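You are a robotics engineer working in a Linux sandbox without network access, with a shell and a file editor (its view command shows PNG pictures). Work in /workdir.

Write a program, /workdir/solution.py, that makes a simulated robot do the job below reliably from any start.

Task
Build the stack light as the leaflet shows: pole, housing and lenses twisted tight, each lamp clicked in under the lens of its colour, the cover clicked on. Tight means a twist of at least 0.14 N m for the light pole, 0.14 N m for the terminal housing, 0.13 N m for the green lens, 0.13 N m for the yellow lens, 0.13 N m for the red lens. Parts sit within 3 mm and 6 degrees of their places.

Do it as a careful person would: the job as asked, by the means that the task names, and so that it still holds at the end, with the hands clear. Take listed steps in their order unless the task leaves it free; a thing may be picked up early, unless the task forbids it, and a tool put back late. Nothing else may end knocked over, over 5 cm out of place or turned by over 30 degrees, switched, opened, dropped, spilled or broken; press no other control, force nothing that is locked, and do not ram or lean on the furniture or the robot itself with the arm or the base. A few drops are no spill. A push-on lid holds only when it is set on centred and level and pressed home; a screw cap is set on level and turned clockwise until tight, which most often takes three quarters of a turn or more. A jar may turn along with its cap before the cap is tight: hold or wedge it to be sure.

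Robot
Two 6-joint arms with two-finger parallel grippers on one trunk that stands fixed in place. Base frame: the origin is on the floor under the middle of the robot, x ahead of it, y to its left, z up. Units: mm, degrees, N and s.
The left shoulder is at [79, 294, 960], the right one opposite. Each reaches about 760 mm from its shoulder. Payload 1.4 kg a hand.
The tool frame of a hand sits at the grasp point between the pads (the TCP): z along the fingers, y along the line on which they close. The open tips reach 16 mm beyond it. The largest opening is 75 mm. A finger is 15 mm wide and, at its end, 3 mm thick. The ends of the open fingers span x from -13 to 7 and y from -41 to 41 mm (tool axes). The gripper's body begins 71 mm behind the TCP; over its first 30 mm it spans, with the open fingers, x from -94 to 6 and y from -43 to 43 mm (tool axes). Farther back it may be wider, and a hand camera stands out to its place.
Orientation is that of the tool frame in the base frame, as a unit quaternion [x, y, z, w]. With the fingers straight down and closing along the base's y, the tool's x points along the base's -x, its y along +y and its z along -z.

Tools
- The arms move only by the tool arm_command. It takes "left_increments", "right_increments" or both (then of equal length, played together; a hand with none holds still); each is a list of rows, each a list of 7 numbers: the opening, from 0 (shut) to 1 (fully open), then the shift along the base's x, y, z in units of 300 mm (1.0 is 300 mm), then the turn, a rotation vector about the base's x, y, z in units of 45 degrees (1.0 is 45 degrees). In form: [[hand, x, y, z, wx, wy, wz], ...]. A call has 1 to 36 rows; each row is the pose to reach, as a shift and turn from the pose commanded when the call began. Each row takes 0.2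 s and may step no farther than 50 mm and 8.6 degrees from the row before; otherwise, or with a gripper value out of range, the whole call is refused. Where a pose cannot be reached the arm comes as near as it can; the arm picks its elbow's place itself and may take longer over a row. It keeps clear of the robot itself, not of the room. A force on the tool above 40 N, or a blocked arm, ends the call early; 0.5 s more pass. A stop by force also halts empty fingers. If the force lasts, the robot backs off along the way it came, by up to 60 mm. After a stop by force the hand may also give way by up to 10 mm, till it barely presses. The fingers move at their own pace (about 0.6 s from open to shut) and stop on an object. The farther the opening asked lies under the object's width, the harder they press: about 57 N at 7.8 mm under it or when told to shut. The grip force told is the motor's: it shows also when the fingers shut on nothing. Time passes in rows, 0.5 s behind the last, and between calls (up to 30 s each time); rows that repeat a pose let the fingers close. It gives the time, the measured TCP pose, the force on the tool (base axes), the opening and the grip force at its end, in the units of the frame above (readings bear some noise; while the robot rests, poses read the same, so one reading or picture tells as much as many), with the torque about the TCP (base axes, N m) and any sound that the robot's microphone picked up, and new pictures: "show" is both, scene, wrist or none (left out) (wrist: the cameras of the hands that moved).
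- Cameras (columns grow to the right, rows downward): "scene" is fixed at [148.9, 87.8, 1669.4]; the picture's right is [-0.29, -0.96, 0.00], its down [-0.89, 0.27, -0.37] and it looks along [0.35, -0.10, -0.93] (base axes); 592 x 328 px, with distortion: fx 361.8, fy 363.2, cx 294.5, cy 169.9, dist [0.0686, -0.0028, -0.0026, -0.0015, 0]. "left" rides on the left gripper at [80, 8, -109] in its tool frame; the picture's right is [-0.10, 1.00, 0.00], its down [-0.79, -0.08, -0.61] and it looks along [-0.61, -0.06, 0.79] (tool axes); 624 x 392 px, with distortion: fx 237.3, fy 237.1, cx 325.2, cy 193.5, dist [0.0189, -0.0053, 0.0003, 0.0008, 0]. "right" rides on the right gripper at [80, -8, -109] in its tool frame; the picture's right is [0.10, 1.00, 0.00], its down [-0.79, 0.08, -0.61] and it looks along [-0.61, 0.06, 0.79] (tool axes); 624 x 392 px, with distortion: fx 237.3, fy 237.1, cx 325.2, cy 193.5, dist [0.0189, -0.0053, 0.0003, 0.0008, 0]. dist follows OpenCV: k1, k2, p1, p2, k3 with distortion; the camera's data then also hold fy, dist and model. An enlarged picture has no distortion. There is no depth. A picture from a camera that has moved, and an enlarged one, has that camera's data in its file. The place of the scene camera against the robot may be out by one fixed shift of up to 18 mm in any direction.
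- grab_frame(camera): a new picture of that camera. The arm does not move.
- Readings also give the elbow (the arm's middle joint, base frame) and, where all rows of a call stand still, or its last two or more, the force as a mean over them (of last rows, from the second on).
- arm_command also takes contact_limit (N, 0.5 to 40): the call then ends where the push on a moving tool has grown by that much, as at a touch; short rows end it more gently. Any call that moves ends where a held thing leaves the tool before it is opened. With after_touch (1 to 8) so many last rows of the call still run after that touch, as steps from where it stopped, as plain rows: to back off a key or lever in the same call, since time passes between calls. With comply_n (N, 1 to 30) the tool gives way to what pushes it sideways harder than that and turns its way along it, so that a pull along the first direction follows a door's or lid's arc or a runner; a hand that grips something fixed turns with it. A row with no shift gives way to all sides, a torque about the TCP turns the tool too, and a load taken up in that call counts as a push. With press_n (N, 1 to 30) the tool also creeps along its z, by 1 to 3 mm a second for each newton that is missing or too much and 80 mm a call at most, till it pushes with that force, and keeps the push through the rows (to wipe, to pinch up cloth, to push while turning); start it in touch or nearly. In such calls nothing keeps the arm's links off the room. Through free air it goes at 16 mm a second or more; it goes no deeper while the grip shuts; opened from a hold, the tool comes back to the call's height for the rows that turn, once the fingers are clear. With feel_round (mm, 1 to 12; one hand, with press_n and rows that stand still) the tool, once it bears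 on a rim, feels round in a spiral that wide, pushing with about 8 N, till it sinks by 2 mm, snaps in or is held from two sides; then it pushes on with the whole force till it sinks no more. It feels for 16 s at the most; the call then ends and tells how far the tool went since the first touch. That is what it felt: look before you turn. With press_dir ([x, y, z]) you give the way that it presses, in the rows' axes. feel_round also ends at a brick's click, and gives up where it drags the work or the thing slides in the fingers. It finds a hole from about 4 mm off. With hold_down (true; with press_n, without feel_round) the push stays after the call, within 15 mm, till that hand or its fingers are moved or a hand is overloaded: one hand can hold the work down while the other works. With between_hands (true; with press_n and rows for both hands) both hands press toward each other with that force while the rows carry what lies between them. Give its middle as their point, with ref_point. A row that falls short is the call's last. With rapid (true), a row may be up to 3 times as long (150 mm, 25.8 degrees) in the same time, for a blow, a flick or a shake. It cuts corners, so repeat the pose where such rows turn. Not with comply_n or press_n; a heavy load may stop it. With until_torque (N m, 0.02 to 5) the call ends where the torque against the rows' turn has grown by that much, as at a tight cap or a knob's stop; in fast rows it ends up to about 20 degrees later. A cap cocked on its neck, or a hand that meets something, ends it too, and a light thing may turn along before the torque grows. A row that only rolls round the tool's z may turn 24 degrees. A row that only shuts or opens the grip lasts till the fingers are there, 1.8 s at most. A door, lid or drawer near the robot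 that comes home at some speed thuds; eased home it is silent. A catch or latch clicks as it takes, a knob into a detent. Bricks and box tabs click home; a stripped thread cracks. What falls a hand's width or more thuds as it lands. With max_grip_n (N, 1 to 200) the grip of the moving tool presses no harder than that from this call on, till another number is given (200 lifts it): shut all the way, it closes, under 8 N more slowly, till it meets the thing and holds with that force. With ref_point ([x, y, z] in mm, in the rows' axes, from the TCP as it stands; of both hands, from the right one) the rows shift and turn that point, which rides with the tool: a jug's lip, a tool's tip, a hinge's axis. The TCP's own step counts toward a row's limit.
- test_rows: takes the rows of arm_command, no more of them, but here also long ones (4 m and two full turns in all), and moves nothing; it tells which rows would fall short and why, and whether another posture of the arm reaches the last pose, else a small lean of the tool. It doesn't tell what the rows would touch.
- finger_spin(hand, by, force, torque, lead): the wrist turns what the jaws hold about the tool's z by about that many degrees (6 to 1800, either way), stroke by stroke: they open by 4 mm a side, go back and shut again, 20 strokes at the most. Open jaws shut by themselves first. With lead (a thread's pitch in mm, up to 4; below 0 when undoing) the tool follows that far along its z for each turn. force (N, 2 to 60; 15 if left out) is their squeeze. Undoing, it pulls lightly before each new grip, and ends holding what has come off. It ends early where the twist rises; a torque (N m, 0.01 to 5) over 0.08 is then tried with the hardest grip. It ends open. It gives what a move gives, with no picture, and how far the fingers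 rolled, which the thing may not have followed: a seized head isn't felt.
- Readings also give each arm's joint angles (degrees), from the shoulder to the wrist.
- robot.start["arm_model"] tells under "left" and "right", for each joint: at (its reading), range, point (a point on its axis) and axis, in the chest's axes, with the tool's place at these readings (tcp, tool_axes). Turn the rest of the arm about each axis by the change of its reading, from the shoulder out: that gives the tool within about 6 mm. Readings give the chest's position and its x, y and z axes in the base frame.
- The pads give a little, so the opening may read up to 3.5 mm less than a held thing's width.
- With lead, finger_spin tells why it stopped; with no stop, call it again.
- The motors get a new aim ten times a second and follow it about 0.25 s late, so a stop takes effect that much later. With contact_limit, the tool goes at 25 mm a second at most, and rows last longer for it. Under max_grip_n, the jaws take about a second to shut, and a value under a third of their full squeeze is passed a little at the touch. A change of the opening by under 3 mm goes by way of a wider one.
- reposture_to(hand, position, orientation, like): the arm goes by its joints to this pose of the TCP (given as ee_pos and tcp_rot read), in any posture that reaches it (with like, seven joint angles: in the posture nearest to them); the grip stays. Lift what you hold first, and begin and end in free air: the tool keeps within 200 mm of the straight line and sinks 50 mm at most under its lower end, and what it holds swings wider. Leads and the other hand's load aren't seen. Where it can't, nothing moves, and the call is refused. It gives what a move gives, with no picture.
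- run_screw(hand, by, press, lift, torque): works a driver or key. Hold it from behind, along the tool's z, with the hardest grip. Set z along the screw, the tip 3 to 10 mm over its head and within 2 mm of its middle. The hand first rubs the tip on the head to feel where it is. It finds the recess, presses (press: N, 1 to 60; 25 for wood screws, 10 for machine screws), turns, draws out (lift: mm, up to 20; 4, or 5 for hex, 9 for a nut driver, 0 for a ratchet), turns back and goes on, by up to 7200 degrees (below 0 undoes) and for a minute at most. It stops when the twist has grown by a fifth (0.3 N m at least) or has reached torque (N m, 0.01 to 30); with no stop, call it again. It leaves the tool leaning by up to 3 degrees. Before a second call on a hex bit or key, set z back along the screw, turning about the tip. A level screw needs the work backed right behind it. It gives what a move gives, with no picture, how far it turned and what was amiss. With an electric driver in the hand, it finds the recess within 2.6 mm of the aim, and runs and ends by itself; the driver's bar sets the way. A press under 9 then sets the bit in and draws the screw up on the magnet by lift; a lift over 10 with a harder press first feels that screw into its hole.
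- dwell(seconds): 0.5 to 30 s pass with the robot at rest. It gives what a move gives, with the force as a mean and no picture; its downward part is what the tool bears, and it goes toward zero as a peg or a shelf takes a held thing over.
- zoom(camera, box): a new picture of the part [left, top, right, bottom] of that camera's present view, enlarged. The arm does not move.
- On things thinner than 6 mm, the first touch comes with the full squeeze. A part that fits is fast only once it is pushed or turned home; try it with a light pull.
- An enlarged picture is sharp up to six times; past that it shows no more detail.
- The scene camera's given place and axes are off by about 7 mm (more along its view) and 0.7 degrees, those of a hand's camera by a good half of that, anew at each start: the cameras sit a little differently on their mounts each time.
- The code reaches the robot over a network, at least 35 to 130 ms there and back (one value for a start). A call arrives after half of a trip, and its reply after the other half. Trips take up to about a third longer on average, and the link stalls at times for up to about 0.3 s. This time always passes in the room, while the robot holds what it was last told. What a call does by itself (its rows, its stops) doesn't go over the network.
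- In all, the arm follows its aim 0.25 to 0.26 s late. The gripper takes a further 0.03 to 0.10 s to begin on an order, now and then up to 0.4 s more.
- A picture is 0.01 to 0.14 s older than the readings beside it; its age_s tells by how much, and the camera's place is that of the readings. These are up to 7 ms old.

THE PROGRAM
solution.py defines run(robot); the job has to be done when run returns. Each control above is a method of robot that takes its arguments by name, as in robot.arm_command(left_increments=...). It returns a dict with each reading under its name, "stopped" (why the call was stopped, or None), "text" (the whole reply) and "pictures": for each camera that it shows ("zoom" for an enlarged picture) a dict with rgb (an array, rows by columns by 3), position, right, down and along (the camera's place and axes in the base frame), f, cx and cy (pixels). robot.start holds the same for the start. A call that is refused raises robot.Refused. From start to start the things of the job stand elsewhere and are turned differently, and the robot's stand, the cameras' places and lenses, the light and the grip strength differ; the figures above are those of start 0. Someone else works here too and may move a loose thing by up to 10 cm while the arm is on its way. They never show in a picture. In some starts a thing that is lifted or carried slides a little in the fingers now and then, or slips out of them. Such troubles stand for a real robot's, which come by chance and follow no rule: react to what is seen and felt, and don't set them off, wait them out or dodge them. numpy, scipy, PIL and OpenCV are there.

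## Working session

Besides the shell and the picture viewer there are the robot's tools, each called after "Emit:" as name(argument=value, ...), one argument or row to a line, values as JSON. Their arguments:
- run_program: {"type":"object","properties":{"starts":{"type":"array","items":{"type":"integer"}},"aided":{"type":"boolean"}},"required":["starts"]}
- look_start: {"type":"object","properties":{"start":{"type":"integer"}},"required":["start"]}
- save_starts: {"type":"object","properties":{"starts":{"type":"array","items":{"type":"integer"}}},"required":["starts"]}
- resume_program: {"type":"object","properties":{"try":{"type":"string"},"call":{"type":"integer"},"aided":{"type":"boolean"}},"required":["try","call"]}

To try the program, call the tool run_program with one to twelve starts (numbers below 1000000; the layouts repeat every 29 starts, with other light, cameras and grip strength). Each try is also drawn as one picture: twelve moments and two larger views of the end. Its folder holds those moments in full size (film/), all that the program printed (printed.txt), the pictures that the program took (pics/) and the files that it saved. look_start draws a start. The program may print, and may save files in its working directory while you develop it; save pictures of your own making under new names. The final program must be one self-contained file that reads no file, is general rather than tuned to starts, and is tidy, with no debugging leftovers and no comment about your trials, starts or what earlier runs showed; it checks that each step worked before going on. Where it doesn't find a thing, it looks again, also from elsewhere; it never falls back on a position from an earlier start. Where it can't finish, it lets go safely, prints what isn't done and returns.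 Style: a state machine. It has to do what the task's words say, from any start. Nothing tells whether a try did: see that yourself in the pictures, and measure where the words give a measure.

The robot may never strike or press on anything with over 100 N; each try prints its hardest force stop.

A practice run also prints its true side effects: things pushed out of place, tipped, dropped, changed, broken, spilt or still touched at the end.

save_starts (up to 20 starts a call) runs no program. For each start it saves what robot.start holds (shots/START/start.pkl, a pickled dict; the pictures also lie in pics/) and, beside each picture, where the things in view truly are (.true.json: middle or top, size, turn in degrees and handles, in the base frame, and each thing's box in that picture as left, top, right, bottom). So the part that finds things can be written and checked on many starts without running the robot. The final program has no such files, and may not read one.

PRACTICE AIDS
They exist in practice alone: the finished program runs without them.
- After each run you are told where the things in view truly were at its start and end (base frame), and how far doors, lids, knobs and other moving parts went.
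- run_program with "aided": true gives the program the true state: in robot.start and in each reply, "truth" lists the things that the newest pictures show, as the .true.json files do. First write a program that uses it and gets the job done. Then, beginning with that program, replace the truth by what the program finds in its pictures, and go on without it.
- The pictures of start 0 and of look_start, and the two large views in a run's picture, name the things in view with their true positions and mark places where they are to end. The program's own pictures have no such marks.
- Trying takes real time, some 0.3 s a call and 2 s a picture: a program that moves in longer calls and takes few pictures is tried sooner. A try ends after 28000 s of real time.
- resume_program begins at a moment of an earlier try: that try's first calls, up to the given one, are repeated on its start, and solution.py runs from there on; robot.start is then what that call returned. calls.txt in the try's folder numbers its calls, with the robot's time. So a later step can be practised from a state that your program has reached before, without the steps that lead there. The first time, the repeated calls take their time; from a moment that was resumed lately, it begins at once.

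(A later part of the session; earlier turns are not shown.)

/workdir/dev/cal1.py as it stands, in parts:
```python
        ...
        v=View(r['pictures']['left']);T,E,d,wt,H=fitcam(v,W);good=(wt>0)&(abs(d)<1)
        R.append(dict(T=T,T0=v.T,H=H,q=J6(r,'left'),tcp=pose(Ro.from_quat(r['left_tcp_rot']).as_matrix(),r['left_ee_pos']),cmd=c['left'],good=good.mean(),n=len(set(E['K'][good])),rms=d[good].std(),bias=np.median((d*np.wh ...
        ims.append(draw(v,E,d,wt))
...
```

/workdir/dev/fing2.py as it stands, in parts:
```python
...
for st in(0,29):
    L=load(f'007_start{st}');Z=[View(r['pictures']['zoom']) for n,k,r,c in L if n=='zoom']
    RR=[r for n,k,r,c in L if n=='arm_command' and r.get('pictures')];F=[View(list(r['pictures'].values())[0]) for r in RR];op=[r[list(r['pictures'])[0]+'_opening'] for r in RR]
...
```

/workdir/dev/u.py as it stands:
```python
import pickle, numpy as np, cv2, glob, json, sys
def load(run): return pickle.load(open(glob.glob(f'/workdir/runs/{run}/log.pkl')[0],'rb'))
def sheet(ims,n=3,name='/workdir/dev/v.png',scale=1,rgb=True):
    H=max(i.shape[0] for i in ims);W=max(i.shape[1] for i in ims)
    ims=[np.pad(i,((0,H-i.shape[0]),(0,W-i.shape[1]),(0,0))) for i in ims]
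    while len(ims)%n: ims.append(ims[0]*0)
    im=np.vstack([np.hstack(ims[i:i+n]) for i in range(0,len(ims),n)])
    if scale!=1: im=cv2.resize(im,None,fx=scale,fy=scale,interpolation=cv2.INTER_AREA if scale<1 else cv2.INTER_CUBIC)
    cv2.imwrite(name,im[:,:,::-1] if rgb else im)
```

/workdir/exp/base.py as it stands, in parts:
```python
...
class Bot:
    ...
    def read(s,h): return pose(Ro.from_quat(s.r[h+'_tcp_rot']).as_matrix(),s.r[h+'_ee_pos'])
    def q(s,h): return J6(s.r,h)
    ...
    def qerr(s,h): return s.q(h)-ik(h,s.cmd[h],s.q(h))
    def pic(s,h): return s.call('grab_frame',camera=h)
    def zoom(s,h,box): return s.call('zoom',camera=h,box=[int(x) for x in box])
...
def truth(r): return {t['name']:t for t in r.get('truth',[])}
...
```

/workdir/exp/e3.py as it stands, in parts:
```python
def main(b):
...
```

View /workdir/dev/v.png

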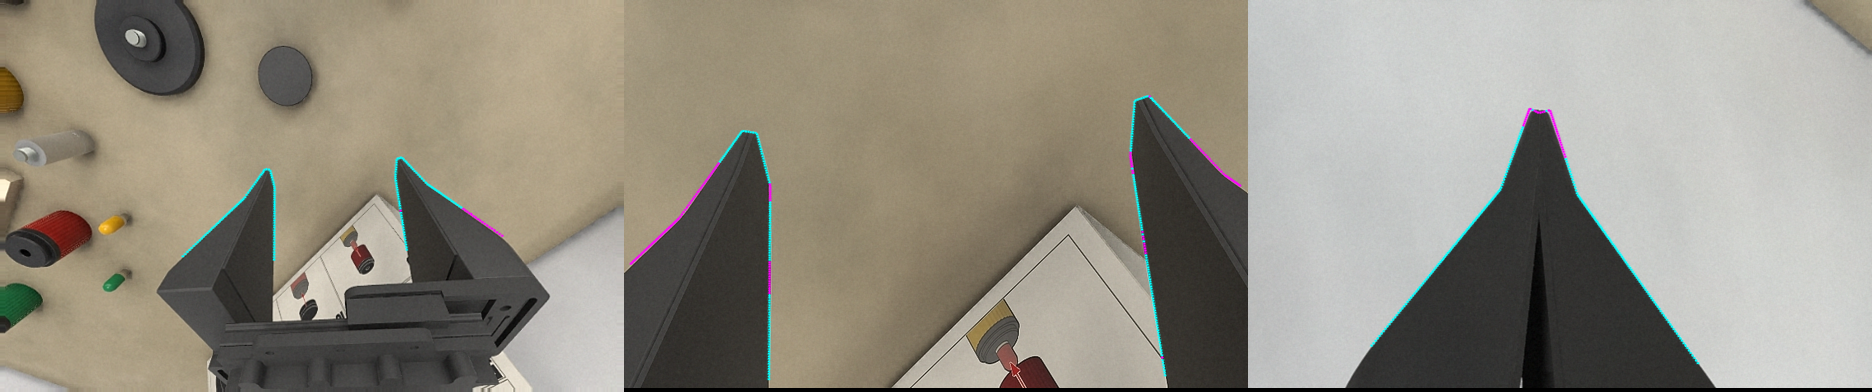

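```bash
cd /workdir; mkdir -p src; cat > src/a_geom.py <<'E'
"""Builds the stack light with two arms.

Units are mm, degrees, N and N m. A pose is a 4 x 4 matrix in the base frame.
"""
import itertools

import cv2
import numpy as np
from scipy.spatial import ConvexHull
from scipy.spatial.transform import Rotation

# ---------------------------------------------------------------- geometry

UP = np.array([0.0, 0.0, 1.0])
SIDE = {"left": 1, "right": -1}


def rot(vector):
    """The rotation matrix of a rotation vector."""
    return cv2.Rodrigues(np.radians(np.array(vector, float)))[0]


def rotvec(matrix):
    return np.degrees(Rotation.from_matrix(matrix[:3, :3]).as_rotvec())


def pose(matrix, place):
    out = np.eye(4)
    out[:3, :3], out[:3, 3] = matrix, place
    return out


def inverse(frame):
    return pose(frame[:3, :3].T, -frame[:3, :3].T @ frame[:3, 3])


def apply(frame, points):
    return np.asarray(points) @ frame[:3, :3].T + frame[:3, 3]


def shifted(frame, shift):
    return pose(frame[:3, :3], frame[:3, 3] + shift)


def turned(frame, vector, about):
    """The pose turned by a rotation vector about a point."""
    turn = rot(vector)
    return pose(turn, about - turn @ about) @ frame


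def unit(vector):
    return vector / (np.linalg.norm(vector, axis=-1, keepdims=True) + 1e-12)


def turn_between(a, b):
    """The shortest rotation vector that takes direction a to direction b."""
    normal = np.cross(a, b)
    return unit(normal) * np.degrees(np.arctan2(np.linalg.norm(normal), a @ b))


def heading(vector):
    return np.degrees(np.arctan2(vector[1], vector[0]))


def level(angle):
    """The level unit vector with this heading."""
    return np.array([np.cos(np.radians(angle)), np.sin(np.radians(angle)), 0.0])


def wrap(angle):
    return (angle + 180) % 360 - 180


def attitude(yaw, tilt):
    """Tool axes with level jaws, the fingers leaning from straight down toward the heading yaw."""
    return rot([0, 0, yaw]) @ rot([0, 180 - tilt, 0])


def box(xs, ys, zs):
    return np.array(list(itertools.product(xs, ys, zs)), float)


# -------------------------------------------------------------- kinematics

REST_ANGLES = np.array([0.0, 0, 90, 0, 90, 0])


class Chain:
    """The six joints of one arm, taken from the robot's own arm model."""

    def __init__(self, start, hand):
        model = start["arm_model"][hand]
        chest = pose(np.array(start["chest axes"]).T, start["chest position"])
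        joints = [i for i, (low, high) in enumerate(model["range"]) if high > low]
        self.low, self.high = np.array(model["range"])[joints].T
        points, axes, moved = [], [], chest
        for i, rest in zip(joints, REST_ANGLES):
            point, axis = np.array(model["point"][i]), unit(np.array(model["axis"][i]))
            points.append(apply(moved, point))
            axes.append(moved[:3, :3] @ axis)
            moved = moved @ turned(np.eye(4), axis * (rest - model["at"][i]), point)
        self.points, self.axes = np.array(points), np.round(axes)
        tool = moved @ pose(np.array(model["tool_axes"]).T, model["tcp"])
        self.tool = pose(np.round(tool[:3, :3]), tool[:3, 3])

    def frames(self, q):
        """How each link has moved from its place at the rest angles."""
        out, moved = [], np.eye(4)
        for point, axis, angle in zip(self.points, self.axes, q - REST_ANGLES):
            turn = rot(axis * angle)
            moved = moved @ pose(turn, point - turn @ point)
            out.append(moved)
        return out

    def forward(self, q):
        return self.frames(q)[-1] @ self.tool

    def torques(self, q, force, at, moment=(0, 0, 0)):
        """The joint torques that exert a force at a point, and a moment."""
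        return np.array([(np.cross(at - apply(frame, point), force) / 1000 + moment) @ frame[:3, :3] @ axis
                         for frame, point, axis in zip(self.frames(q), self.points, self.axes)])

    def solve(self, tool):
        """The elbow-up joint angles for a tool pose, whatever their limits; None if out of reach."""
        base, shoulder, elbow, pitch, yaw, roll = self.points
        link = tool @ inverse(self.tool)
        wrist = apply(link, [yaw[0], yaw[1], roll[2]]) - base
        swing = heading(wrist)
        turn = rot([0, 0, -swing]) @ link[:3, :3]
        dip = np.arctan2(-turn[2, 0], turn[0, 0])
        sideways = np.degrees(np.arcsin(np.clip(turn[1, 0], -1, 1)))
        spin = np.degrees(np.arctan2(-turn[1, 2], turn[1, 1]))
        out = np.hypot(*wrist[:2]) - (shoulder - base)[0] - (yaw - pitch)[0] * np.cos(dip)
        high = wrist[2] - (shoulder - base)[2] + (yaw - pitch)[0] * np.sin(dip)
        upper, fore, span = np.linalg.norm(elbow - shoulder), np.linalg.norm(pitch - elbow), np.hypot(out, high)
        if not abs(upper - fore) < span < upper + fore:
            return None
        bend = np.arccos((span ** 2 - upper ** 2 - fore ** 2) / (2 * upper * fore))
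        lean = np.degrees(np.arctan2(out, high) - np.arctan2(fore * np.sin(bend), upper + fore * np.cos(bend)))
        fold = np.degrees(bend + np.arcsin((pitch - elbow)[2] / fore))
        return np.array([swing * self.axes[0, 2], lean, fold, np.degrees(dip) + 90 - lean - fold,
                         90 + sideways * self.axes[4, 2], spin * self.axes[5, 0]])

    def room(self, q):
        """How many degrees the posture has left to the nearest joint limit or to a straight elbow."""
        if q is None:
            return -np.inf
        return min((q - self.low).min(), (self.high - q).min(), q[2] - 20)
E
cd dev; cat > reach.py <<'E'
exec(open('../src/a_geom.py').read())
import pickle
np.set_printoptions(precision=2,suppress=True,linewidth=200)
st=pickle.load(open('../shots/0/start.pkl','rb'))
for h in SIDE:
    c=Chain(st,h);T=pose(Rotation.from_quat(st[h+'_tcp_rot']).as_matrix(),st[h+'_ee_pos']);print(c.solve(T),st[h+'_joint angles']);q=np.array([10,40,50,30,60,70.]);print(c.solve(c.forward(q)))
c=Chain(st,'left')
print('max r at z=770: rows tilt, cols yaw');yaws=[0,30,60,90,110,120,135]
for tilt in(-70,-50,-30,-15,0,15,30,40,50,60):
    o=[]
    for yaw in yaws:
        ok=[r for r in range(150,780,5) if c.room(c.solve(pose(attitude(yaw,tilt),[60+r,300,770])))>3];o.append((min(ok),max(ok)) if ok else '-')
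    print(tilt,o)
print('r range at height: rows z, cols (tilt,yaw)');cols=[(0,0),(0,45),(0,90),(10,0),(10,45),(20,0),(20,45),(20,70),(30,45)];print(cols)
for z in(800,850,900,950,980,1000,1015,1030):
    o=[]
    for tilt,yaw in cols:
        ok=[r for r in range(100,780,5) if c.room(c.solve(pose(attitude(yaw,tilt),[60+r,300,z])))>4];o.append((min(ok),max(ok)) if ok else '-')
    print(z,o)
E
python3 reach.py
```

```text
[17.98 15.75 91.68 71.77 90.86 17.63] [18.0, 15.9, 0.0, 91.6, 71.8, 90.9, 17.6]
[10.01 40.03 49.92 30.05 60.01 70.01]
[29.21 12.46 96.06 70.67 89.01 28.64] [29.2, 12.5, 0.0, 96.0, 70.7, 89.0, 28.5]
[ 9.99 40.02 49.96 30.03 59.99 69.99]
max r at z=770: rows tilt, cols yaw
-70 [(150, 150), (150, 165), (150, 220), (150, 385), (150, 565), (150, 470), (150, 285)]
-50 [(150, 240), (150, 260), (150, 335), (150, 480), (150, 570), (150, 615), (150, 310)]
-30 [(150, 345), (150, 365), (150, 425), (150, 510), (150, 565), (150, 595), (165, 285)]
-15 [(150, 420), (150, 435), (150, 470), (150, 520), (150, 560), (150, 575), (165, 220)]
0 [(150, 485), (150, 490), (150, 505), (150, 530), (150, 545), (150, 455), '-']
15 [(150, 550), (150, 545), (150, 540), (150, 530), (150, 520), '-', '-']
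30 [(195, 615), (180, 600), (150, 570), (150, 525), '-', '-', '-']
40 [(240, 655), (215, 635), (150, 590), (205, 515), '-', '-', '-']
50 [(275, 690), (245, 670), (150, 605), (335, 505), '-', '-', '-']
60 [(310, 715), (270, 695), (175, 620), '-', '-', '-', '-']
r range at height: rows z, cols (tilt,yaw)
[(0, 0), (0, 45), (0, 90), (10, 0), (10, 45), (20, 0), (20, 45), (20, 70), (30, 45)]
800 [(100, 480), (100, 495), (100, 525), (100, 525), (100, 525), (125, 565), (110, 555), (100, 540), (135, 585)]
850 [(100, 470), (100, 480), (100, 510), (100, 510), (100, 515), (100, 555), (100, 545), (100, 530), (100, 575)]
900 [(100, 445), (100, 455), (100, 485), (100, 495), (100, 495), (100, 540), (100, 525), (100, 510), (100, 560)]
950 [(100, 400), (100, 410), (100, 440), (100, 470), (100, 465), (100, 520), (100, 505), (100, 475), (100, 535)]
980 [(100, 360), (100, 370), (130, 400), (100, 440), (100, 435), (100, 500), (100, 485), (120, 445), (105, 520)]
1000 [(135, 320), (145, 330), (170, 360), (100, 420), (115, 405), (100, 490), (110, 465), (150, 415), (115, 510)]
1015 [(190, 260), (200, 275), (230, 300), (120, 400), (140, 380), (100, 475), (125, 450), (175, 390), (125, 500)]
1030 ['-', '-', '-', (145, 370), (175, 345), (105, 460), (145, 430), (215, 350), (140, 485)]
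```

```bash
cd /workdir; cat > src/b_vision.py <<'E'


# ------------------------------------------------------------------ shapes

TABLE_Z = 740.0
TABLE, BLACK, HOLE, STEEL, BEIGE, GREEN, YELLOW, RED, UNKNOWN = range(9)
COLOURS = np.array([[160, 148, 122], [48, 48, 50], [12, 12, 12], [160, 160, 162], [150, 140, 120],
                    [30, 105, 60], [205, 150, 20], [150, 32, 30], [0, 0, 0]], float)
TINTS = {"green": GREEN, "yellow": YELLOW, "red": RED}


def stud(z, face):
    return [(5.8, z, face), (5.8, z + 7, STEEL), (5, z + 7, STEEL), (5, z + 9, STEEL), (0, z + 9, STEEL)]


def neck(z):
    return [(25, z, BLACK), (21.4, z, BLACK), (21.4, z + 4.4, BLACK), (20.2, z + 6, BLACK),
            (5.6, z + 6, BLACK), (0, z + 6, HOLE)]


def lamp_profile(tint):
    return [(5.1, 0, BEIGE), (5.1, 8.2, BEIGE), (8, 8.2, BEIGE), (8, 11.8, BEIGE), (8, 27, tint),
            (6.3, 30.8, tint), (4.1, 32.7, tint), (2.2, 33.6, tint), (0, 34, tint)]


# Every part is a solid of revolution: rows of radius, height and the material up to that corner.
PROFILES = {
    "foot": [(45, 0, BLACK), (45, 9, BLACK), (42, 12, BLACK), (17, 12, BLACK), (17, 19, BLACK),
             (16, 20, BLACK)] + stud(20, BLACK),
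    "pole": [(12.5, 0, STEEL), (12.5, 50, STEEL)] + stud(50, STEEL),
    "housing": [(25, 0, BLACK)] + neck(34),
    "cover": [(25, 0, BLACK), (25, 14, BLACK), (24.2, 15, BLACK), (0, 15, BLACK)],
    **{name + " lamp": lamp_profile(tint) for name, tint in TINTS.items()},
    **{name + " lens": [(25, 0, tint), (25, 40, tint)] + neck(46) for name, tint in TINTS.items()},
}

# A finger in tool axes, with y counted outward from its pad: its outline, and two hulls that fill it.
FINGER_OUTLINE = np.array([(-35, 0.7, -18.8), (-6.7, -0.2, 15), (5.3, 0, 16.4), (7.4, 2, 14.1),
                           (8.6, 6.2, -14.7), (9.2, 20.1, -49.4)])
FINGER_WAIST = [(8.6, 6.2, -14.7), (8.6, 0.3, -14.7), (-31.6, 0.6, -14.7), (-31.6, 6.2, -14.7)]
FINGER_HULLS = [np.array(FINGER_WAIST + [(-6.7, -0.2, 15), (-6.7, 2, 15), (5.3, 0, 16.4), (7.4, 2, 14.1)]),
                np.array(FINGER_WAIST + [(9.3, 22, -53), (10, 24, -72), (10, 1, -72), (-80, 1, -72),
                                         (-80, 24, -72)])]
PALM = box((-94, 11), (-45, 45), (-135, -64))


def nominal_mount(hand):
    """Where a hand's camera is meant to sit in the tool frame."""
    side = SIDE[hand]
    return pose(rot([0, 0, 90 + 5.6 * side]) @ rot([-37.75, 0, 0]), [80.2, 7.85 * side, -109])


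def hand_hulls(opening):
    """Convex point sets that make up a gripper, in tool axes."""
    return [PALM] + [(hull + [0, opening / 2, 0]) * [1, side, 1] for hull in FINGER_HULLS for side in (-1, 1)]


# ------------------------------------------------------------------ vision


def tones(rgb):
    """Log brightness and two log colour ratios, which shading hardly changes."""
    log = np.log(np.asarray(rgb, np.float32) + 20)
    return np.stack([log.mean(-1), 1.5 * (log[..., 0] - log[..., 1]),
                     1.5 * (log[..., :2].mean(-1) - log[..., 2])], -1)


TONES = tones(COLOURS)


def sample(image, pixels, method=cv2.INTER_LINEAR):
    pixels = pixels.astype(np.float32)
    return cv2.remap(image, pixels[..., 0], pixels[..., 1], method, borderMode=cv2.BORDER_REPLICATE)


class View:
    """A picture without distortion, with its pinhole model."""

    def __init__(self, rgb, focal, centre):
        self.rgb, self.focal, self.centre = rgb, focal, centre
        self.size = np.array(rgb.shape[1::-1])
        self.tones = tones(cv2.GaussianBlur(rgb.astype(np.float32), (0, 0), 0.8))
        self.light = cv2.GaussianBlur((rgb.astype(np.float32) / 255) ** 2.2, (0, 0), 0.6)

    @classmethod
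    def of(cls, picture):
        rgb, focal, cx, cy = picture["rgb"], picture["f"], picture["cx"], picture["cy"]
        if picture.get("dist") is not None:
            real, ideal = (np.array([[focal, 0, cx], [0, fy, cy], [0, 0, 1]]) for fy in (picture["fy"], focal))
            grid = cv2.initUndistortRectifyMap(real, np.array(picture["dist"]), None, ideal, rgb.shape[1::-1],
                                               cv2.CV_32FC2)[0]
            rgb = sample(rgb, grid, cv2.INTER_CUBIC)
        return cls(rgb, focal, np.array([cx, cy]))

    def halved(self):
        small = cv2.resize(self.rgb, None, fx=0.5, fy=0.5, interpolation=cv2.INTER_AREA)
        return View(small, self.focal / 2, (self.centre - 0.5) / 2)

    def pixels(self, points):
        return points[..., :2] / points[..., 2:] * self.focal + self.centre

    def rays(self, pixels):
        return np.concatenate([(pixels - self.centre) / self.focal, np.ones(pixels.shape[:-1] + (1,))], -1)

    def contains(self, pixels, margin=5):
        return (pixels > margin).all(-1) & (pixels < self.size - 1 - margin).all(-1)


def hit_solid(profile, base, axis, rays):
    """The depth at which rays from the origin meet a solid of revolution, and the material there."""
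    depth, material = np.full(len(rays), np.inf), np.zeros(len(rays), int)
    radius, height = profile[:, :2].max(0)
    middle, length = base + axis * height / 2, (rays * rays).sum(1)
    near = middle @ middle - (rays @ middle) ** 2 / length < radius ** 2 + height ** 2 / 4 + 1
    if near.any():
        z0, dz = -base @ axis, (rays[near] @ axis)[:, None]
        a, b, c = length[near, None] - dz ** 2, -(rays[near] @ base)[:, None] - z0 * dz, base @ base - z0 ** 2
        (r1, h1), (r2, h2) = profile[:-1, :2].T, profile[1:, :2].T
        with np.errstate(all="ignore"):
            slope = (r2 - r1) / (h2 - h1)
            r0 = r1 + slope * (z0 - h1)
            qa, qb, qc = a - (slope * dz) ** 2, b - r0 * slope * dz, c - r0 ** 2
            t = np.where(h1 == h2, (h1 - z0) / dz, (-qb - np.sqrt(qb * qb - qa * qc)) / qa)
            z, r = z0 + t * dz, np.sqrt(a * t * t + 2 * b * t + c)
            met = np.where(h1 == h2, (r - r1) * (r - r2) <= 0, (z >= h1) & (z <= h2)) & (t > 0)
        t = np.where(met, t, np.inf)
        depth[near], material[near] = t.min(1), profile[1:, 2][t.argmin(1)]
    return depth, material


def hit_hull(planes, rays):
    """The depth at which rays from the origin meet a convex body."""
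    slope = rays @ planes[:, :3].T
    with np.errstate(all="ignore"):
        t = -planes[:, 3] / slope
    enter, leave = np.where(slope < 0, t, 0).max(1), np.where(slope > 0, t, np.inf).min(1)
    return np.where(enter < leave, enter, np.inf)


def contours(profile, base, axis, step):
    """Points and tangents of a solid's silhouette and colour borders, as seen from the origin."""
    height = -base @ axis
    toward = -base - height * axis
    distance, e1 = np.linalg.norm(toward), unit(toward)
    e2 = np.cross(axis, e1)
    run = np.diff(profile[:, :2], axis=0)
    offset = -run[:, 1] * profile[:-1, 0] - run[:, 0] * (height - profile[:-1, 1])
    points, tangents = [], []
    for i, (radius, z, material) in enumerate(profile[1:-1], 1):
        angle = np.linspace(-np.pi, np.pi, int(2 * np.pi * radius / step) + 4, endpoint=False)
        below, above = (run[k, 1] * distance * np.cos(angle) + offset[k] > 0 for k in (i - 1, i))
        angle = angle[(below != above) | (below & (material != profile[i + 1, 2]))][:, None]
        points.append(base + axis * z + radius * (np.cos(angle) * e1 + np.sin(angle) * e2))
        tangents.append(np.cos(angle) * e2 - np.sin(angle) * e1)
        count = int(np.hypot(*run[i]) / step + 0.7)
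        if count and abs(offset[i]) < run[i, 1] * distance:
            cosine = -offset[i] / (run[i, 1] * distance)
            along = profile[i, :2] + run[i] * (np.arange(count)[:, None] + 0.5) / count
            for side in (-1, 1):
                out = cosine * e1 + side * np.sqrt(1 - cosine ** 2) * e2
                points.append(base + along[:, 1:] * axis + along[:, :1] * out)
                tangents.append(np.tile(run[i, 0] * out + run[i, 1] * axis, (count, 1)))
    return np.vstack(points), np.vstack(tangents)


class Edges:
    """Points on model edges with their pixels and normals, and the change of tone expected across each."""

    def __init__(self, view, points, tangents):
        keep = (points[:, 2] > 20) & view.contains(view.pixels(points))
        self.view, self.points, self.pixels = view, points[keep], view.pixels(points[keep])
        self.normals = unit(1e3 * (view.pixels(self.points + 1e-3 * tangents[keep]) - self.pixels)[:, ::-1] * [1, -1])
        self.change = np.tile(TONES[TABLE] - TONES[BLACK], (len(self.points), 1))

    def __len__(self):
        return len(self.points)

    def keep(self, chosen):
        self.points, self.pixels = self.points[chosen], self.pixels[chosen]
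        self.normals, self.change = self.normals[chosen], self.change[chosen]

    def slopes(self):
        """How far each edge moves along its normal when its point moves."""
        sink = -(self.normals * self.points[:, :2]).sum(1) / self.points[:, 2]
        return np.c_[self.normals, sink] * self.view.focal / self.points[:, 2:]

    def support(self, shifts):
        """For each shift of the whole outline, the share of it that lies on a fitting edge."""
        some = slice(0, None, 1 + len(self) // 150)
        pixels, normals, change = self.pixels[some] + shifts[:, None], self.normals[some], self.change[some]
        step = sample(self.view.tones, pixels + 1.5 * normals) - sample(self.view.tones, pixels - 1.5 * normals)
        size = np.linalg.norm(change, axis=1)
        along = (step * change).sum(2) / size
        fit = np.clip(along / (np.linalg.norm(step, axis=2) + 0.02), 0, 1)
        return (np.tanh(2.5 * along / size) * fit).mean(1)

    def locate(self, reach):
        """How far along its normal each edge really lies, and how much to trust that (0 if not found)."""
        places = np.arange(-reach - 3, reach + 3.01, 0.5)
        line = self.pixels[:, None] + self.normals[:, None] * places[:, None]
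        rows, size = np.arange(len(self)), np.linalg.norm(self.change, axis=1)
        tone = sample(self.view.tones, line)
        step = tone[:, 9:-3] - tone[:, 3:-9]
        along = (step * self.change[:, None]).sum(2) / size[:, None]
        fit = np.clip(along / (np.linalg.norm(step, axis=2) + 0.02), 0, 1)
        merit = np.tanh(1.5 * along / size[:, None]) * fit
        best = (merit * np.exp(-0.5 * (places[6:-6] / (reach + 1)) ** 2)).argmax(1)
        light = sample(self.view.light, line, cv2.INTER_CUBIC)[rows[:, None], best[:, None] + np.arange(13)]
        before, after = light[:, 2], light[:, 10]
        rise = ((light[:, 2:] - light[:, :-2]) * (after - before)[:, None]).sum(2)
        peak = rise[:, 1:-1].argmax(1) + 1
        a, b, c = rise[rows, peak - 1], rise[rows, peak], rise[rows, peak + 1]
        glare = 0.2 * (after - before).sum(1) / ((after + before).sum(1) + 1e-3)
        offset = places[best + peak + 1] + 0.25 * (a - c) / np.minimum(a - 2 * b + c, -1e-12) + glare
        found = (merit[rows, best] > 0.2) & (b >= a) & (b >= c)
        return np.where(found, offset, 0), found * np.clip(np.minimum(along[rows, best], size) / 0.6, 0.2, 1)


class Scene:
    """Solids of revolution (profile, base, axis) and convex bodies (points, material) before a camera."""

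    def __init__(self, solids, bodies):
        self.solids = solids
        self.bodies = [(ConvexHull(points).equations, material) for points, material in bodies]

    def cast(self, rays):
        """The depth and material of what each ray meets first."""
        depth, material = np.full(len(rays), np.inf), np.full(len(rays), TABLE)
        hits = [hit_solid(*solid, rays) for solid in self.solids]
        for hit, kind in hits + [(hit_hull(planes, rays), kind) for planes, kind in self.bodies]:
            material = np.where(hit < depth, kind, material)
            depth = np.minimum(hit, depth)
        return depth, material

    def edges(self, view, solid):
        """The edges of a solid that should show clearly in the view."""
        profile, base, axis = solid
        edges = Edges(view, *contours(profile, base, axis, 2.5 * max(base[2], 80) / view.focal))
        if len(edges):
            across = edges.pixels + edges.normals * np.array([-2, -0.15, 0.15, 2])[:, None, None]
            depth, kind = (part.reshape(4, -1) for part in self.cast(view.rays(across).reshape(-1, 3)))
            edges.change = TONES[kind[2]] - TONES[kind[1]]
            edges.keep((abs(depth[1:3].min(0) - edges.points[:, 2]) < 5) & (kind[0] == kind[1]) & (kind[2] == kind[3])
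                       & (kind != UNKNOWN).all(0) & (np.linalg.norm(edges.change, axis=1) > 0.15))
        return edges
E
cat > src/c_arm.py <<'E'


# -------------------------------------------------------------------- arms

FULL_OPENING = 75.0
STIFFNESS = np.array([1.4, 1.4, 1.4, 0.35, 0.35, 0.35])  # N m for each degree that a joint lags
STICTION = np.array([0.45, 1.6, 1.0, 1.05, 0.85, 0.8])  # degrees of lag before a joint follows
PLAY = np.array([0.15, 0, 0, 0.15, 0.15, 0.1])  # degrees of backlash each way
SHAKE = STICTION * [1, 1, -1, 1, 1, 1]
LINK_MASSES = [(1, 1.47, (80, 1092)), (2, 0.98, (203, 1254)), (3, 0.47, (399, 1323)), (4, 0.4, (434, 1284)),
               (5, 0.7, (465, 1284))]


class Belief:
    """A Gaussian estimate of named blocks of numbers."""

    def __init__(self):
        self.mean, self.cov, self.slots = np.zeros(0), np.zeros((0, 0)), {}

    def __getitem__(self, name):
        return self.mean[self.slots[name]]

    def reset(self, name, value, spread):
        """Start a block afresh; spread is one deviation for each number, or a matrix of them in columns."""
        if name not in self.slots:
            self.slots[name] = slice(len(self.mean), len(self.mean) + len(value))
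            self.mean, self.cov = np.pad(self.mean, (0, len(value))), np.pad(self.cov, (0, len(value)))
        self.fade(name, 0.0)
        self.mean[self.slots[name]] = value
        self.loosen(name, spread)

    def fade(self, name, share):
        slot = self.slots[name]
        self.mean[slot] *= share
        self.cov[:, slot] *= share
        self.cov.T[:, slot] *= share

    def loosen(self, name, spread):
        spread = np.diag(spread) if np.ndim(spread) == 1 else np.asarray(spread)
        self.cov[self.slots[name], self.slots[name]] += spread @ spread.T

    def slopes(self, function):
        """The derivative of a function that reads this belief."""
        now, columns = function(), []
        for i in range(len(self.mean)):
            self.mean[i] += 1e-4
            columns.append((function() - now) / 1e-4)
            self.mean[i] -= 1e-4
        return np.array(columns).T


class Arm:
    """One arm: its readings, the estimate of where it truly is, and motion that allows for its soft joints."""

    def __init__(self, rig, hand, chain):
        self.rig, self.hand, self.chain, self.belief = rig, hand, chain, rig.belief
        self.belief.reset((hand, "offset"), np.zeros(6), [1.0, 1.5, 1.5, 2, 2, 2])
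        self.belief.reset((hand, "gain"), np.zeros(6), np.full(6, 0.5))
        self.belief.reset((hand, "flex"), [0, 0, 0, 0.8, 0.3, 0], [0, 0.05, 0.1, 0.4, 0.4, 0.4])
        self.belief.reset((hand, "slack"), np.zeros(6), np.full(6, 0.15))
        self.belief.reset((hand, "mount"), np.zeros(6), [2.5, 2.5, 5, 0.3, 0.3, 0.3])
        self.q = self.load = self.force = self.torque = self.opening = None
        self.play, self.droop = np.zeros(6), np.array([0, 0.3, 0.25, 0, 0, 0])
        self.read(rig.reading)
        self.aim = self.q.copy()
        self.grip = self.opening

    def read(self, reply):
        """Take in the readings of a reply."""
        def value(name):
            return np.array(reply[f"{self.hand}_{name}"], float)
        q = np.delete(value("joint angles"), 2)
        at = self.chain.forward(q)[:3, 3]
        slope = np.radians([self.chain.torques(q, force, at) for force in 1000 * np.eye(3)])
        q += slope.T @ np.linalg.solve(slope @ slope.T + 4 * np.eye(3), value("ee_pos") - at)
        if self.q is not None:
            self.play = np.clip(self.play - 0.6 * (q - self.q), -PLAY, PLAY)
            share = np.exp(-abs(q - self.q) / 4 - abs(q - self.q).max() / 40)
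            self.belief.fade((self.hand, "slack"), share)
            self.belief.loosen((self.hand, "slack"), 0.15 * np.sqrt(1 - share ** 2))
        self.q, self.load = q, self.weight(q)
        self.force, self.torque, self.opening = value("contact_force"), value("wrist_torque"), float(value("opening"))

    def weight(self, q):
        """The torques of the arm's own weight on its joints."""
        frames, total = self.chain.frames(q), np.zeros(6)
        for link, mass, (x, z) in LINK_MASSES:
            middle = apply(frames[link], [x, self.chain.points[0, 1], z])
            total[:link + 1] += self.chain.torques(q, -9.81 * mass * UP, middle)[:link + 1]
        return total

    def error(self, q, load):
        """How far the joints truly stand from the readings q."""
        offset, gain, flex, slack = (self.belief[self.hand, name] for name in ("offset", "gain", "flex", "slack"))
        return (offset + slack + self.play + gain * np.radians(q - [25, 35, 70, 60, 90, 0])
                + flex * (load - [0, 10, 5, 0, 0, 0]))

    def tool(self):
        """Where the tool truly is."""
        return self.chain.forward(self.q + self.error(self.q, self.load))

    def mount(self):
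        change = self.belief[self.hand, "mount"]
        return nominal_mount(self.hand) @ pose(rot(change[3:]), change[:3])

    def camera(self):
        return self.tool() @ self.mount()

    def angles(self, tool):
        """The joint readings at which the tool truly has this pose; None if out of reach."""
        q = self.chain.solve(tool)
        if q is None:
            return None
        guess = q - self.error(self.q, self.load)
        return q - self.error(guess, self.weight(guess))

    def bearing(self, place):
        return heading(np.asarray(place)[:2] - self.chain.points[0, :2])

    def send(self, aims, **options):
        """Give the motors these joint aims, one a row; returns why the robot stopped early, if it did."""
        rows = []
        for aim in aims:
            aim = np.clip(aim, np.maximum(self.chain.low + 0.5, [-360, -360, 16, -360, -360, -360]), self.chain.high - 0.5)
            last = rows[-1] if rows else self.aim
            step = inverse(self.chain.forward(last)) @ self.chain.forward(aim)
            count = 1 + int(max(np.linalg.norm(step[:3, 3]) / 46, np.linalg.norm(rotvec(step)) / 8))
            rows += list(np.linspace(last, aim, count + 1)[1:])
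        for first in range(0, len(rows), 36):
            start, increments = self.chain.forward(self.aim), []
            for self.aim in rows[first:first + 36]:
                goal = self.chain.forward(self.aim)
                increments.append(np.r_[self.grip / FULL_OPENING, (goal - start)[:3, 3] / 300,
                                        rotvec(goal @ inverse(start)) / 45].tolist())
            stopped = self.rig.call("arm_command", **{self.hand + "_increments": increments}, **options)["stopped"]
            if stopped:
                return stopped
        return None

    def follow(self, path, push=0.0):
        """Run through joint postures, one a row, leading each joint by what its friction would make it lag."""
        aims, last = [], self.q
        lead = np.clip(self.aim + self.droop - self.q - push, -STICTION, STICTION)
        for q in path:
            lead = np.clip(lead + 4 * (q - last), -0.9 * STICTION, 0.9 * STICTION)
            aims.append(q + lead - self.droop + push)
            last = q
        return self.send(aims + aims[-1:])

    def line(self, goal, speed):
        """Postures along the straight way to a pose, at speed mm a row with gentle ends."""
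        start = self.tool()
        shift, turn = (goal - start)[:3, 3], rotvec(goal @ inverse(start))
        count = 2 + int(max(np.linalg.norm(shift) / speed, np.linalg.norm(turn) / 5))
        shares = (1 - np.cos(np.linspace(0, np.pi, count + 1)[1:])) / 2
        return [self.angles(pose(rot(turn * s) @ start[:3, :3], start[:3, 3] + shift * s)) for s in shares]

    def move(self, goal, speed=25):
        return self.follow(self.line(goal, speed))

    def settle(self, goal):
        """Come to rest exactly at a nearby pose: a fading shake of the aims lets the joints slip free."""
        q = self.angles(goal)
        sizes = np.linspace(1.45, 0.6, 8)
        self.send([q - self.droop + SHAKE * size * (-1) ** k for k, size in enumerate(sizes) for _ in range(2)]
                  + [q - self.droop])
        self.droop += 0.7 * np.clip(self.q - q, -0.5, 0.5)

    def set_grip(self, opening, force=200):
        self.grip = opening
        return self.send([self.aim] * 3, max_grip_n=force)
E
cat > src/d_rig.py <<'E'


# ------------------------------------------------------- parts and sensing


class Part:
    """A part of the kit. Its holder is None on the table, the arm that grips it, or the part it sits on."""

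    def __init__(self, name):
        self.name, self.kind = name, name.split()[-1]
        self.profile = np.array([(0, 0, 0)] + PROFILES[name], float)
        self.radius, self.height = self.profile[:, :2].max(0)
        self.found, self.holder = False, None


def trace(*args): pass


class Rig:
    """The robot together with all that is known of it and of the parts."""

    def __init__(self, robot):
        self.robot, self.reading, self.belief = robot, robot.start, Belief()
        self.arms = {hand: Arm(self, hand, Chain(robot.start, hand)) for hand in SIDE}
        self.parts = {name: Part(name) for name in PROFILES}

    def call(self, control, **arguments):
        reply = getattr(self.robot, control)(**arguments)
        if "left_ee_pos" in reply:
            self.reading = reply
            for arm in self.arms.values():
                arm.read(reply)
        return reply

    def other(self, arm):
        return self.arms["right" if arm.hand == "left" else "left"]

    def frame(self, holder):
        """The frame in which a holder keeps its part."""
        if holder is None:
            return np.eye(4)
        if isinstance(holder, Arm):
            return holder.tool()
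        base, axis = self.place(holder)
        return pose(rot(turn_between(UP, axis)), base)

    def place(self, part):
        """The middle of a part's underside, and its axis."""
        frame, state = self.frame(part.holder), self.belief[part]
        return apply(frame, state[:3]), frame[:3, :3] @ unit(state[3:])

    def put(self, part, holder, base, axis, spread, lean):
        """Believe the part to be here, within spread mm along the holder's axes and lean degrees."""
        back = inverse(self.frame(holder))
        part.found, part.holder = True, holder
        self.belief.reset(part, np.r_[apply(back, base), back[:3, :3] @ axis], np.r_[spread, np.radians([lean] * 3)])

    def picture(self, arm, points=None):
        """A new view from a hand's camera, enlarged around some points if they are given."""
        if points is not None:
            whole = self.robot.start["pictures"][arm.hand]
            size = np.array(whole["rgb"].shape[1::-1])
            local = apply(inverse(arm.camera()), points)
            pixels = local[:, :2] / np.maximum(local[:, 2:], 1) * whole["f"] + [whole["cx"], whole["cy"]]
            half = size * max(((np.ptp(pixels, axis=0) + 16) / size).max(), 1 / 6) / 2
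            if half[0] < 0.4 * size[0]:
                middle = np.clip((pixels.min(0) + pixels.max(0)) / 2, half, size - half)
                corners = [int(round(v)) for v in np.r_[middle - half, middle + half]]
                return View.of(self.call("zoom", camera=arm.hand, box=corners)["pictures"]["zoom"])
        return View.of(self.call("grab_frame", camera=arm.hand)["pictures"][arm.hand])

    def bodies(self, arm):
        """Both grippers as seen from this arm's camera."""
        back = inverse(arm.camera())
        return [(apply(back @ each.tool(), hull), BLACK) for each in self.arms.values() for hull in hand_hulls(each.opening)]

    def seen_from(self, arm, parts):
        back = inverse(arm.camera())
        places = [self.place(part) for part in parts]
        return np.array([np.r_[apply(back, base), back[:3, :3] @ axis] for base, axis in places]).reshape(-1, 6)

    def observe(self, arm, view):
        """Fit the known parts to a view and learn from it; returns how well each part in sight matched (0 to 1)."""
        parts = [part for part in self.parts.values() if part.found]
        scene = Scene([], self.bodies(arm))

        def outline(picture):
            scene.solids = [(part.profile, at[:3], at[3:]) for part, at in zip(parts, self.seen_from(arm, parts))]
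            found = {}
            for k, solid in enumerate(scene.solids):
                edges = scene.edges(picture, solid)
                if len(edges) >= 10:
                    slopes, lever, axis = edges.slopes(), edges.points - solid[1], solid[2]
                    found[k] = edges, np.c_[slopes, np.cross(np.cross(lever, slopes), axis)]
            return found

        scores = Fit(self.belief, lambda: self.seen_from(arm, parts).ravel(), outline).run(view)
        trace('observe', arm, view, outline, parts, scores)
        return {parts[k]: score for k, score in scores.items()}

    def observe_fingers(self, arm, view):
        """Learn where the camera sits on the hand from the outline of the open fingers."""
        def mount():
            return self.belief[arm.hand, "mount"].copy()

        def outline(picture):
            points, tangents = [], []
            for side in (-1, 1):
                corners = apply(inverse(arm.mount()), (FINGER_OUTLINE + [0, arm.opening / 2, 0]) * [1, side, 1])
                for a, b in zip(corners, corners[1:]):
                    count = 2 + int(np.linalg.norm(picture.pixels(b) - picture.pixels(a)) / 2.5)
                    points += list(np.linspace(a, b, 2 * count + 1)[1::2])
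                    tangents += [side * (b - a)] * count
            edges = Edges(picture, np.array(points), np.array(tangents))
            return {0: (edges, -np.c_[edges.slopes(), np.radians(np.cross(edges.points, edges.slopes()))])}

        return Fit(self.belief, mount, outline).run(view).get(0, 0)


class Fit:
    """One Kalman update of the belief from the edges in a view.

    state() gives six numbers for each thing in the view; outline(view) gives, by index, a thing's
    edges and how they move with its six numbers.
    """
    MATCH = 0.45

    def __init__(self, belief, state, outline):
        self.belief, self.outline, self.prior = belief, outline, belief.mean.copy()
        self.slopes = belief.slopes(state)
        self.link = belief.cov @ self.slopes.T
        self.spread = self.slopes @ self.link
        self.evidence = {}
        self.moved = self.gain = self.doubt = None
        self.solve()

    def solve(self):
        size = len(self.spread)
        weight, pull = np.zeros((size, size)), np.zeros(size)
        for k, (block, vector) in self.evidence.items():
            weight[6 * k:6 * k + 6, 6 * k:6 * k + 6], pull[6 * k:6 * k + 6] = block, vector
        shrink = np.linalg.inv(np.eye(size) + weight @ self.spread)
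        self.belief.mean = self.prior + self.link @ shrink @ pull
        self.moved, self.gain = (self.spread @ shrink @ pull).reshape(-1, 6), shrink @ weight
        self.doubt = self.spread - self.spread @ self.gain @ self.spread

    def weigh(self, k, edges, slopes, offsets, weights, bias):
        """Note the evidence of one outline, which as a whole may be swollen or shifted by about bias pixels."""
        swell = np.sign(edges.change[:, 0])
        design = np.c_[slopes, swell, edges.normals]
        normal = (design.T * weights) @ design + np.diag([0] * 6 + [bias ** -2] * 3)
        pull = (design.T * weights) @ offsets
        drop = normal[:6, 6:] @ np.linalg.inv(normal[6:, 6:])
        self.evidence[k] = normal[:6, :6] - drop @ normal[6:, :6], pull[:6] - drop @ pull[6:]

    def blur(self, k, slopes):
        """How many pixels a thing's edges may still be off."""
        doubt = self.doubt[6 * k:6 * k + 6, 6 * k:6 * k + 6]
        return np.sqrt(max(((slopes @ doubt) * slopes).sum(1).max(), 0))

    def catch(self, view):
        """Slide each uncertain outline over the view, clearest first; returns those that match nowhere."""
        missing, outlines = set(), self.outline(view)
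        for k in sorted(outlines, key=lambda k: -np.linalg.norm(outlines[k][0].change, axis=1).sum()):
            if k not in outlines or self.blur(k, outlines[k][1]) < 1.5:
                continue
            edges, slopes = outlines[k]
            blur = self.blur(k, slopes)
            span = np.arange(-int(min(3 * blur, 45)), int(min(3 * blur, 45)) + 1, 1.0)
            shifts = np.stack(np.meshgrid(span, span), -1).reshape(-1, 2)
            support = edges.support(shifts) - 0.015 * (shifts ** 2).sum(1) / blur ** 2
            if support.max() < 0.25:
                missing.add(k)
                continue
            offsets = edges.normals @ shifts[support.argmax()] + slopes @ self.moved[k]
            self.weigh(k, edges, slopes, offsets, np.full(len(edges), 1 / len(edges)), 1.0)
            self.solve()
            outlines = self.outline(view)
        return missing

    def refine(self, view, reach, skip):
        """Pull the outlines onto the edges within reach pixels; returns the share of each that then fits."""
        found = {}
        for k, (edges, slopes) in self.outline(view).items():
            offsets, trust = edges.locate(reach)
            found[k] = edges, slopes, offsets + slopes @ self.moved[k], trust
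        for scale in (reach / 2, reach / 3, reach / 4):
            self.evidence = {}
            for k, (edges, slopes, offsets, trust) in found.items():
                if k not in skip:
                    weights = trust ** 2 / (1 + ((offsets - slopes @ self.moved[k]) / scale) ** 2)
                    self.weigh(k, edges, slopes, offsets, weights * min(1, 100 / len(edges)) / (reach / 4) ** 2, 0.2)
            self.solve()
        scores = {}
        for k, (edges, slopes, offsets, trust) in found.items():
            fits = (trust > 0) & (abs(offsets - slopes @ self.moved[k]) < 1)
            scores[k] = np.average(fits, weights=np.minimum(np.linalg.norm(edges.change, axis=1), 0.7))
        return scores

    def run(self, view):
        views = [view]
        while views[0].focal > 420:
            views.insert(0, views[0].halved())
        skip = self.catch(views[0])
        for picture, reach in [(views[0], 5), (views[0], 4)] + [(each, 3) for each in views] + [(view, 2)]:
            scores = self.refine(picture, reach, skip)
        scores = self.refine(view, 2, {k for k, score in scores.items() if score < self.MATCH})
        self.belief.cov -= self.link @ self.gain @ self.link.T
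        self.belief.cov = (self.belief.cov + self.belief.cov.T) / 2
        return scores
E
cat > dev/dbg.py <<'E'
# development-only harness
import pickle, time, traceback
np.set_printoptions(precision=2,suppress=True,linewidth=220)
TN={'light foot':'foot','light pole':'pole','terminal housing':'housing','top cover':'cover'}
for _c in TINTS: TN[_c+' lens']=_c+' lens';TN[_c+' lamp insert']=_c+' lamp'
def short(n): return {'foot':'F','pole':'P','housing':'H','cover':'C'}.get(n) or (n[0].upper() if 'lens' in n else n[0])
class Spy:
    def __init__(s,robot):
        s._r=robot;s.start=robot.start;s.Refused=robot.Refused;s.log=[('start',{},robot.start,None)];s.truth={};s.note(robot.start);s.t=0
    def note(s,r):
        for t in r.get('truth',[]):
            if t['name'] in TN: s.truth[TN[t['name']]]=t
    def __getattr__(s,name):
        def f(**k):
            r=getattr(s._r,name)(**k);s.log.append((name,k,r,None));s.note(r);s.t=r.get('time',s.t)
            ex=[l for l in r['text'].split('\n') if not l.startswith(('left_','right_','chest','time','taken')) and 'of its own' not in l]
            if ex or r['stopped']: say('REPLY',r['stopped'],ex)
            return r
        return f
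SPY=None;LOGF=None
def say(*a):
    print(len(SPY.log)-1,f'{SPY.t:.0f}s',*a,file=LOGF,flush=True)
def overlay(view,outl):
    im=view.rgb.copy()
    for k,(e,_) in outl.items():
        d,w=e.locate(2)
        for p,g in zip(e.pixels,(w>0)&(abs(d)<1)): cv2.circle(im,tuple(int(a) for a in p*16),9,(0,255,255) if g else (255,0,255),-1,cv2.LINE_AA,4)
    return im[::-1,::-1]
def trace(kind,*a):
    if kind=='observe':
        arm,view,outline,parts,scores=a
        say('obs',arm.hand,f'x{view.focal/237.3:.1f}',' '.join(f'{short(parts[k].name)}{s:.2f}' for k,s in scores.items()))
        cv2.imwrite(f'o{len(SPY.log)-1:04d}.jpg',overlay(view,outline(view))[:,:,::-1],[1,92])
    else: say(kind,*a)
def run(robot):
    global SPY,LOGF
    SPY=Spy(robot);LOGF=open('log.txt','w');t0=time.time()
    try: main(SPY)
    except Exception: say(traceback.format_exc());print(traceback.format_exc()[-600:])
    finally:
        say('real',time.time()-t0,'cpu',time.process_time());pickle.dump(SPY.log,open('log.pkl','wb'))
E
cat > dev/t1.py <<'E'
import glob,sys,os
for f in sorted(glob.glob('/workdir/src/[a-d]_*.py'))+['/workdir/dev/dbg.py']: exec(open(f).read())
from u import load
os.makedirs('/tmp/o',exist_ok=True);os.chdir('/tmp/o')
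L=load('006_start29')
class R: start=L[0][2];Refused=Exception
SPY=Spy(R);LOGF=open('/dev/null','w')
rig=Rig(SPY);a=rig.arms['left']
for n,t in SPY.truth.items(): rig.put(rig.parts[n],None,t['centre'][:2]+[740],UP,[3,3,.05],.05)
v=View.of(R.start['pictures']['left']);print(rig.observe_fingers(a,v),rig.belief['left','mount'])
t0=time.time()
for n,k,r,c in L:
    if 'left_ee_pos' in r:
        for b in rig.arms.values(): b.read(r)
    p=r.get('pictures') or {};p=p.get('left') or p.get('zoom')
    if p is None: continue
    T=a.tool();s=rig.observe(a,View.of(p));D=inverse(T)@a.tool()
    if len(SPY.log)<22 or len(SPY.log)>44: print(D[:3,3],rotvec(D),' '.join(f'{short(k.name)}{x:.2f}' for k,x in s.items()))
    SPY.log.append(0)
print(time.time()-t0)
for n in('offset','gain','flex','mount'):print(n,rig.belief['left',n])
print(np.array([rig.place(rig.parts[n])[0][:2]-t['centre'][:2] for n,t in SPY.truth.items()]).T)
E
cd dev; python3 t1.py
```

```text
0.9090909090909091 [-2.04 -2.11  0.57  0.2   0.11 -0.01]
[-1.03 -3.56 -0.59] [ 0.53 -1.3  -0.02] F0.98 P0.37 H1.00 C1.00 g1.00 y0.38 r1.00 Y0.99 R0.92
[ 2.56 -0.22  1.91] [0.02 0.16 0.04] F0.93 P0.54 H0.96 g0.96 y0.95 G0.98 Y0.97 R0.92
[0.13 1.   0.66] [0.2  0.08 0.01] F0.87 P0.73 H1.00 g1.00 y0.91 G0.97 Y0.93 R0.95
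[0.04 0.56 0.03] [ 0.   -0.03  0.2 ] F0.99 P0.71 C1.00 g1.00 y0.62 G0.98 R1.00
[-0.9   0.23  0.13] [ 0.04 -0.11 -0.14] F0.97 P0.61 C1.00 y0.88 r1.00 G0.99 Y0.73 R0.99
[-0.53  0.64 -0.66] [-0.07 -0.23 -0.2 ] F0.96 P0.44 H0.99 C0.97 g1.00 y0.80 r1.00 G1.00 Y0.97 R1.00
[ 0.18  0.8  -1.02] [ 0.02  0.07 -0.01] F0.94 P0.74 C1.00 g1.00 y0.68 r1.00 G0.98 Y0.82 R1.00
[-0.57  0.41 -0.53] [-0.09 -0.16 -0.06] F1.00 P0.43 H1.00 C1.00 g1.00 y0.96 r1.00 G0.95 Y0.84 R0.99
[-0.42  0.31  0.31] [-0.01 -0.05 -0.09] F0.93 P0.75 H0.76 g1.00 y0.90 Y0.99 R0.96
[-0.49  0.38  0.48] [ 0.02 -0.08  0.02] F0.98 P0.37 H1.00 C0.78 r1.00 Y0.93
[ 0.09 -0.39 -1.05] [ 0.17 -0.13  0.03] F0.98 P0.32 H1.00 C1.00 g1.00 y0.87 r1.00 G1.00 Y0.98 R0.96
[-0.47  0.24 -0.53] [ 0.12  0.12 -0.14] F0.98 P0.53 C1.00 g1.00 y0.64 r1.00 G0.98 Y0.86 R0.99
[ 1.2  -1.63  0.35] [0.28 0.07 0.12] C0.96 g1.00 r1.00
[ 0.14  0.02 -0.26] [ 0.03  0.06 -0.04] F0.97 P0.45 C0.98 g1.00 y0.84 r1.00 R1.00
[-0.63 -0.06 -0.67] [ 0.14 -0.19  0.11] F1.00 P0.48 C1.00 y0.76 r1.00 G0.93 Y0.95 R0.98
[ 0.3  -0.55  0.43] [0.14 0.13 0.08] F0.99 P0.36 H1.00 g1.00 y0.95 r1.00 G0.91 Y0.99 R1.00
[-1.06  0.55 -0.51] [-0.13 -0.12  0.09] F0.92 P0.43 H1.00 g1.00 y0.87 r1.00 G0.95 Y0.96 R0.99
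[-0.15  0.22  0.43] [-0.02  0.01  0.11] P0.54 H0.97 y1.00 r1.00 G0.98 Y0.98 R0.99
[-0.12  0.32  0.57] [-0.06  0.02  0.06] F1.00 P0.59 H0.87 g1.00 y0.69 G0.94 Y0.95 R0.99
[-0.45 -0.92 -1.24] [ 0.13 -0.19 -0.01] P0.75 g1.00 y0.93 r1.00 G0.99 Y1.00 R1.00
[-0.67  0.03 -0.26] [-0.01 -0.17 -0.05] F0.88 P0.71 H0.71 C0.92 g1.00 y0.89 r1.00 Y0.93 R1.00
[-0.07 -0.11  0.07] [-0.01 -0.01 -0.08] F0.93 P0.67 g1.00 y0.79 Y0.96 R1.00
[ 1.38  0.55 -0.23] [-0.12 -0.03  0.16] F0.94 P0.51 H1.00 C1.00 g1.00 y0.91 r1.00 G1.00 Y0.95 R0.97
[0. 0. 0.] [0. 0. 0.] F0.13 P0.11 H0.20 Y0.19
[-0.69 -0.68 -0.52] [ 0.27 -0.23 -0.06] F0.98 P0.40 H0.86 C0.99 y1.00 r1.00 G0.94 Y0.97 R0.93
[ 0.21 -0.07  0.13] [ 0.01 -0.02 -0.04] C0.88
[1.34 0.73 0.37] [-0.16  0.22  0.34] F0.98 P0.14 H0.99 g0.96 y0.92 r1.00 G1.00 Y0.93
[ 0.38 -0.15  0.04] [-0.05  0.08  0.14] H0.65 Y0.81
[1.08 0.25 1.4 ] [-0.08  0.15  0.01] P0.56 H0.95 g1.00 y1.00 r1.00 G1.00 Y0.97 R0.96
[-0.02  0.04  0.05] [-0.01  0.03 -0.  ] Y0.21 R0.64
[ 0.38  0.61 -0.44] [-0.08 -0.04 -0.03] P0.66 H1.00 y0.93 r1.00 G0.98 Y0.95 R0.93
[ 0.15 -0.09  0.06] [ 0.06  0.03 -0.02] P0.61 y0.65 Y0.83 R0.98
[ 0.74 -0.08  0.18] [0.03 0.05 0.02] P0.64 g1.00 y1.00 r1.00 G0.94 Y0.94 R0.97
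[ 0.4 -0.1  0.6] [ 0.02 -0.   -0.18] y0.49 R0.12
11.730000257492065
offset [ 0.26 -0.38  0.42 -1.63  0.33  0.15]
gain [ 0.19  0.19 -0.02  0.26  0.06 -0.01]
flex [ 0.    0.01  0.    0.7   0.26 -0.  ]
mount [-1.27 -2.05 -0.15  0.08 -0.17  0.05]
[[ 4.29  3.47  2.85  3.55  3.11  4.3   2.56  4.74  3.04  5.13]
 [-0.6  -1.65 -0.35 -2.91 -3.59 -2.93 -0.95 -3.01 -1.97 -0.46]]
```

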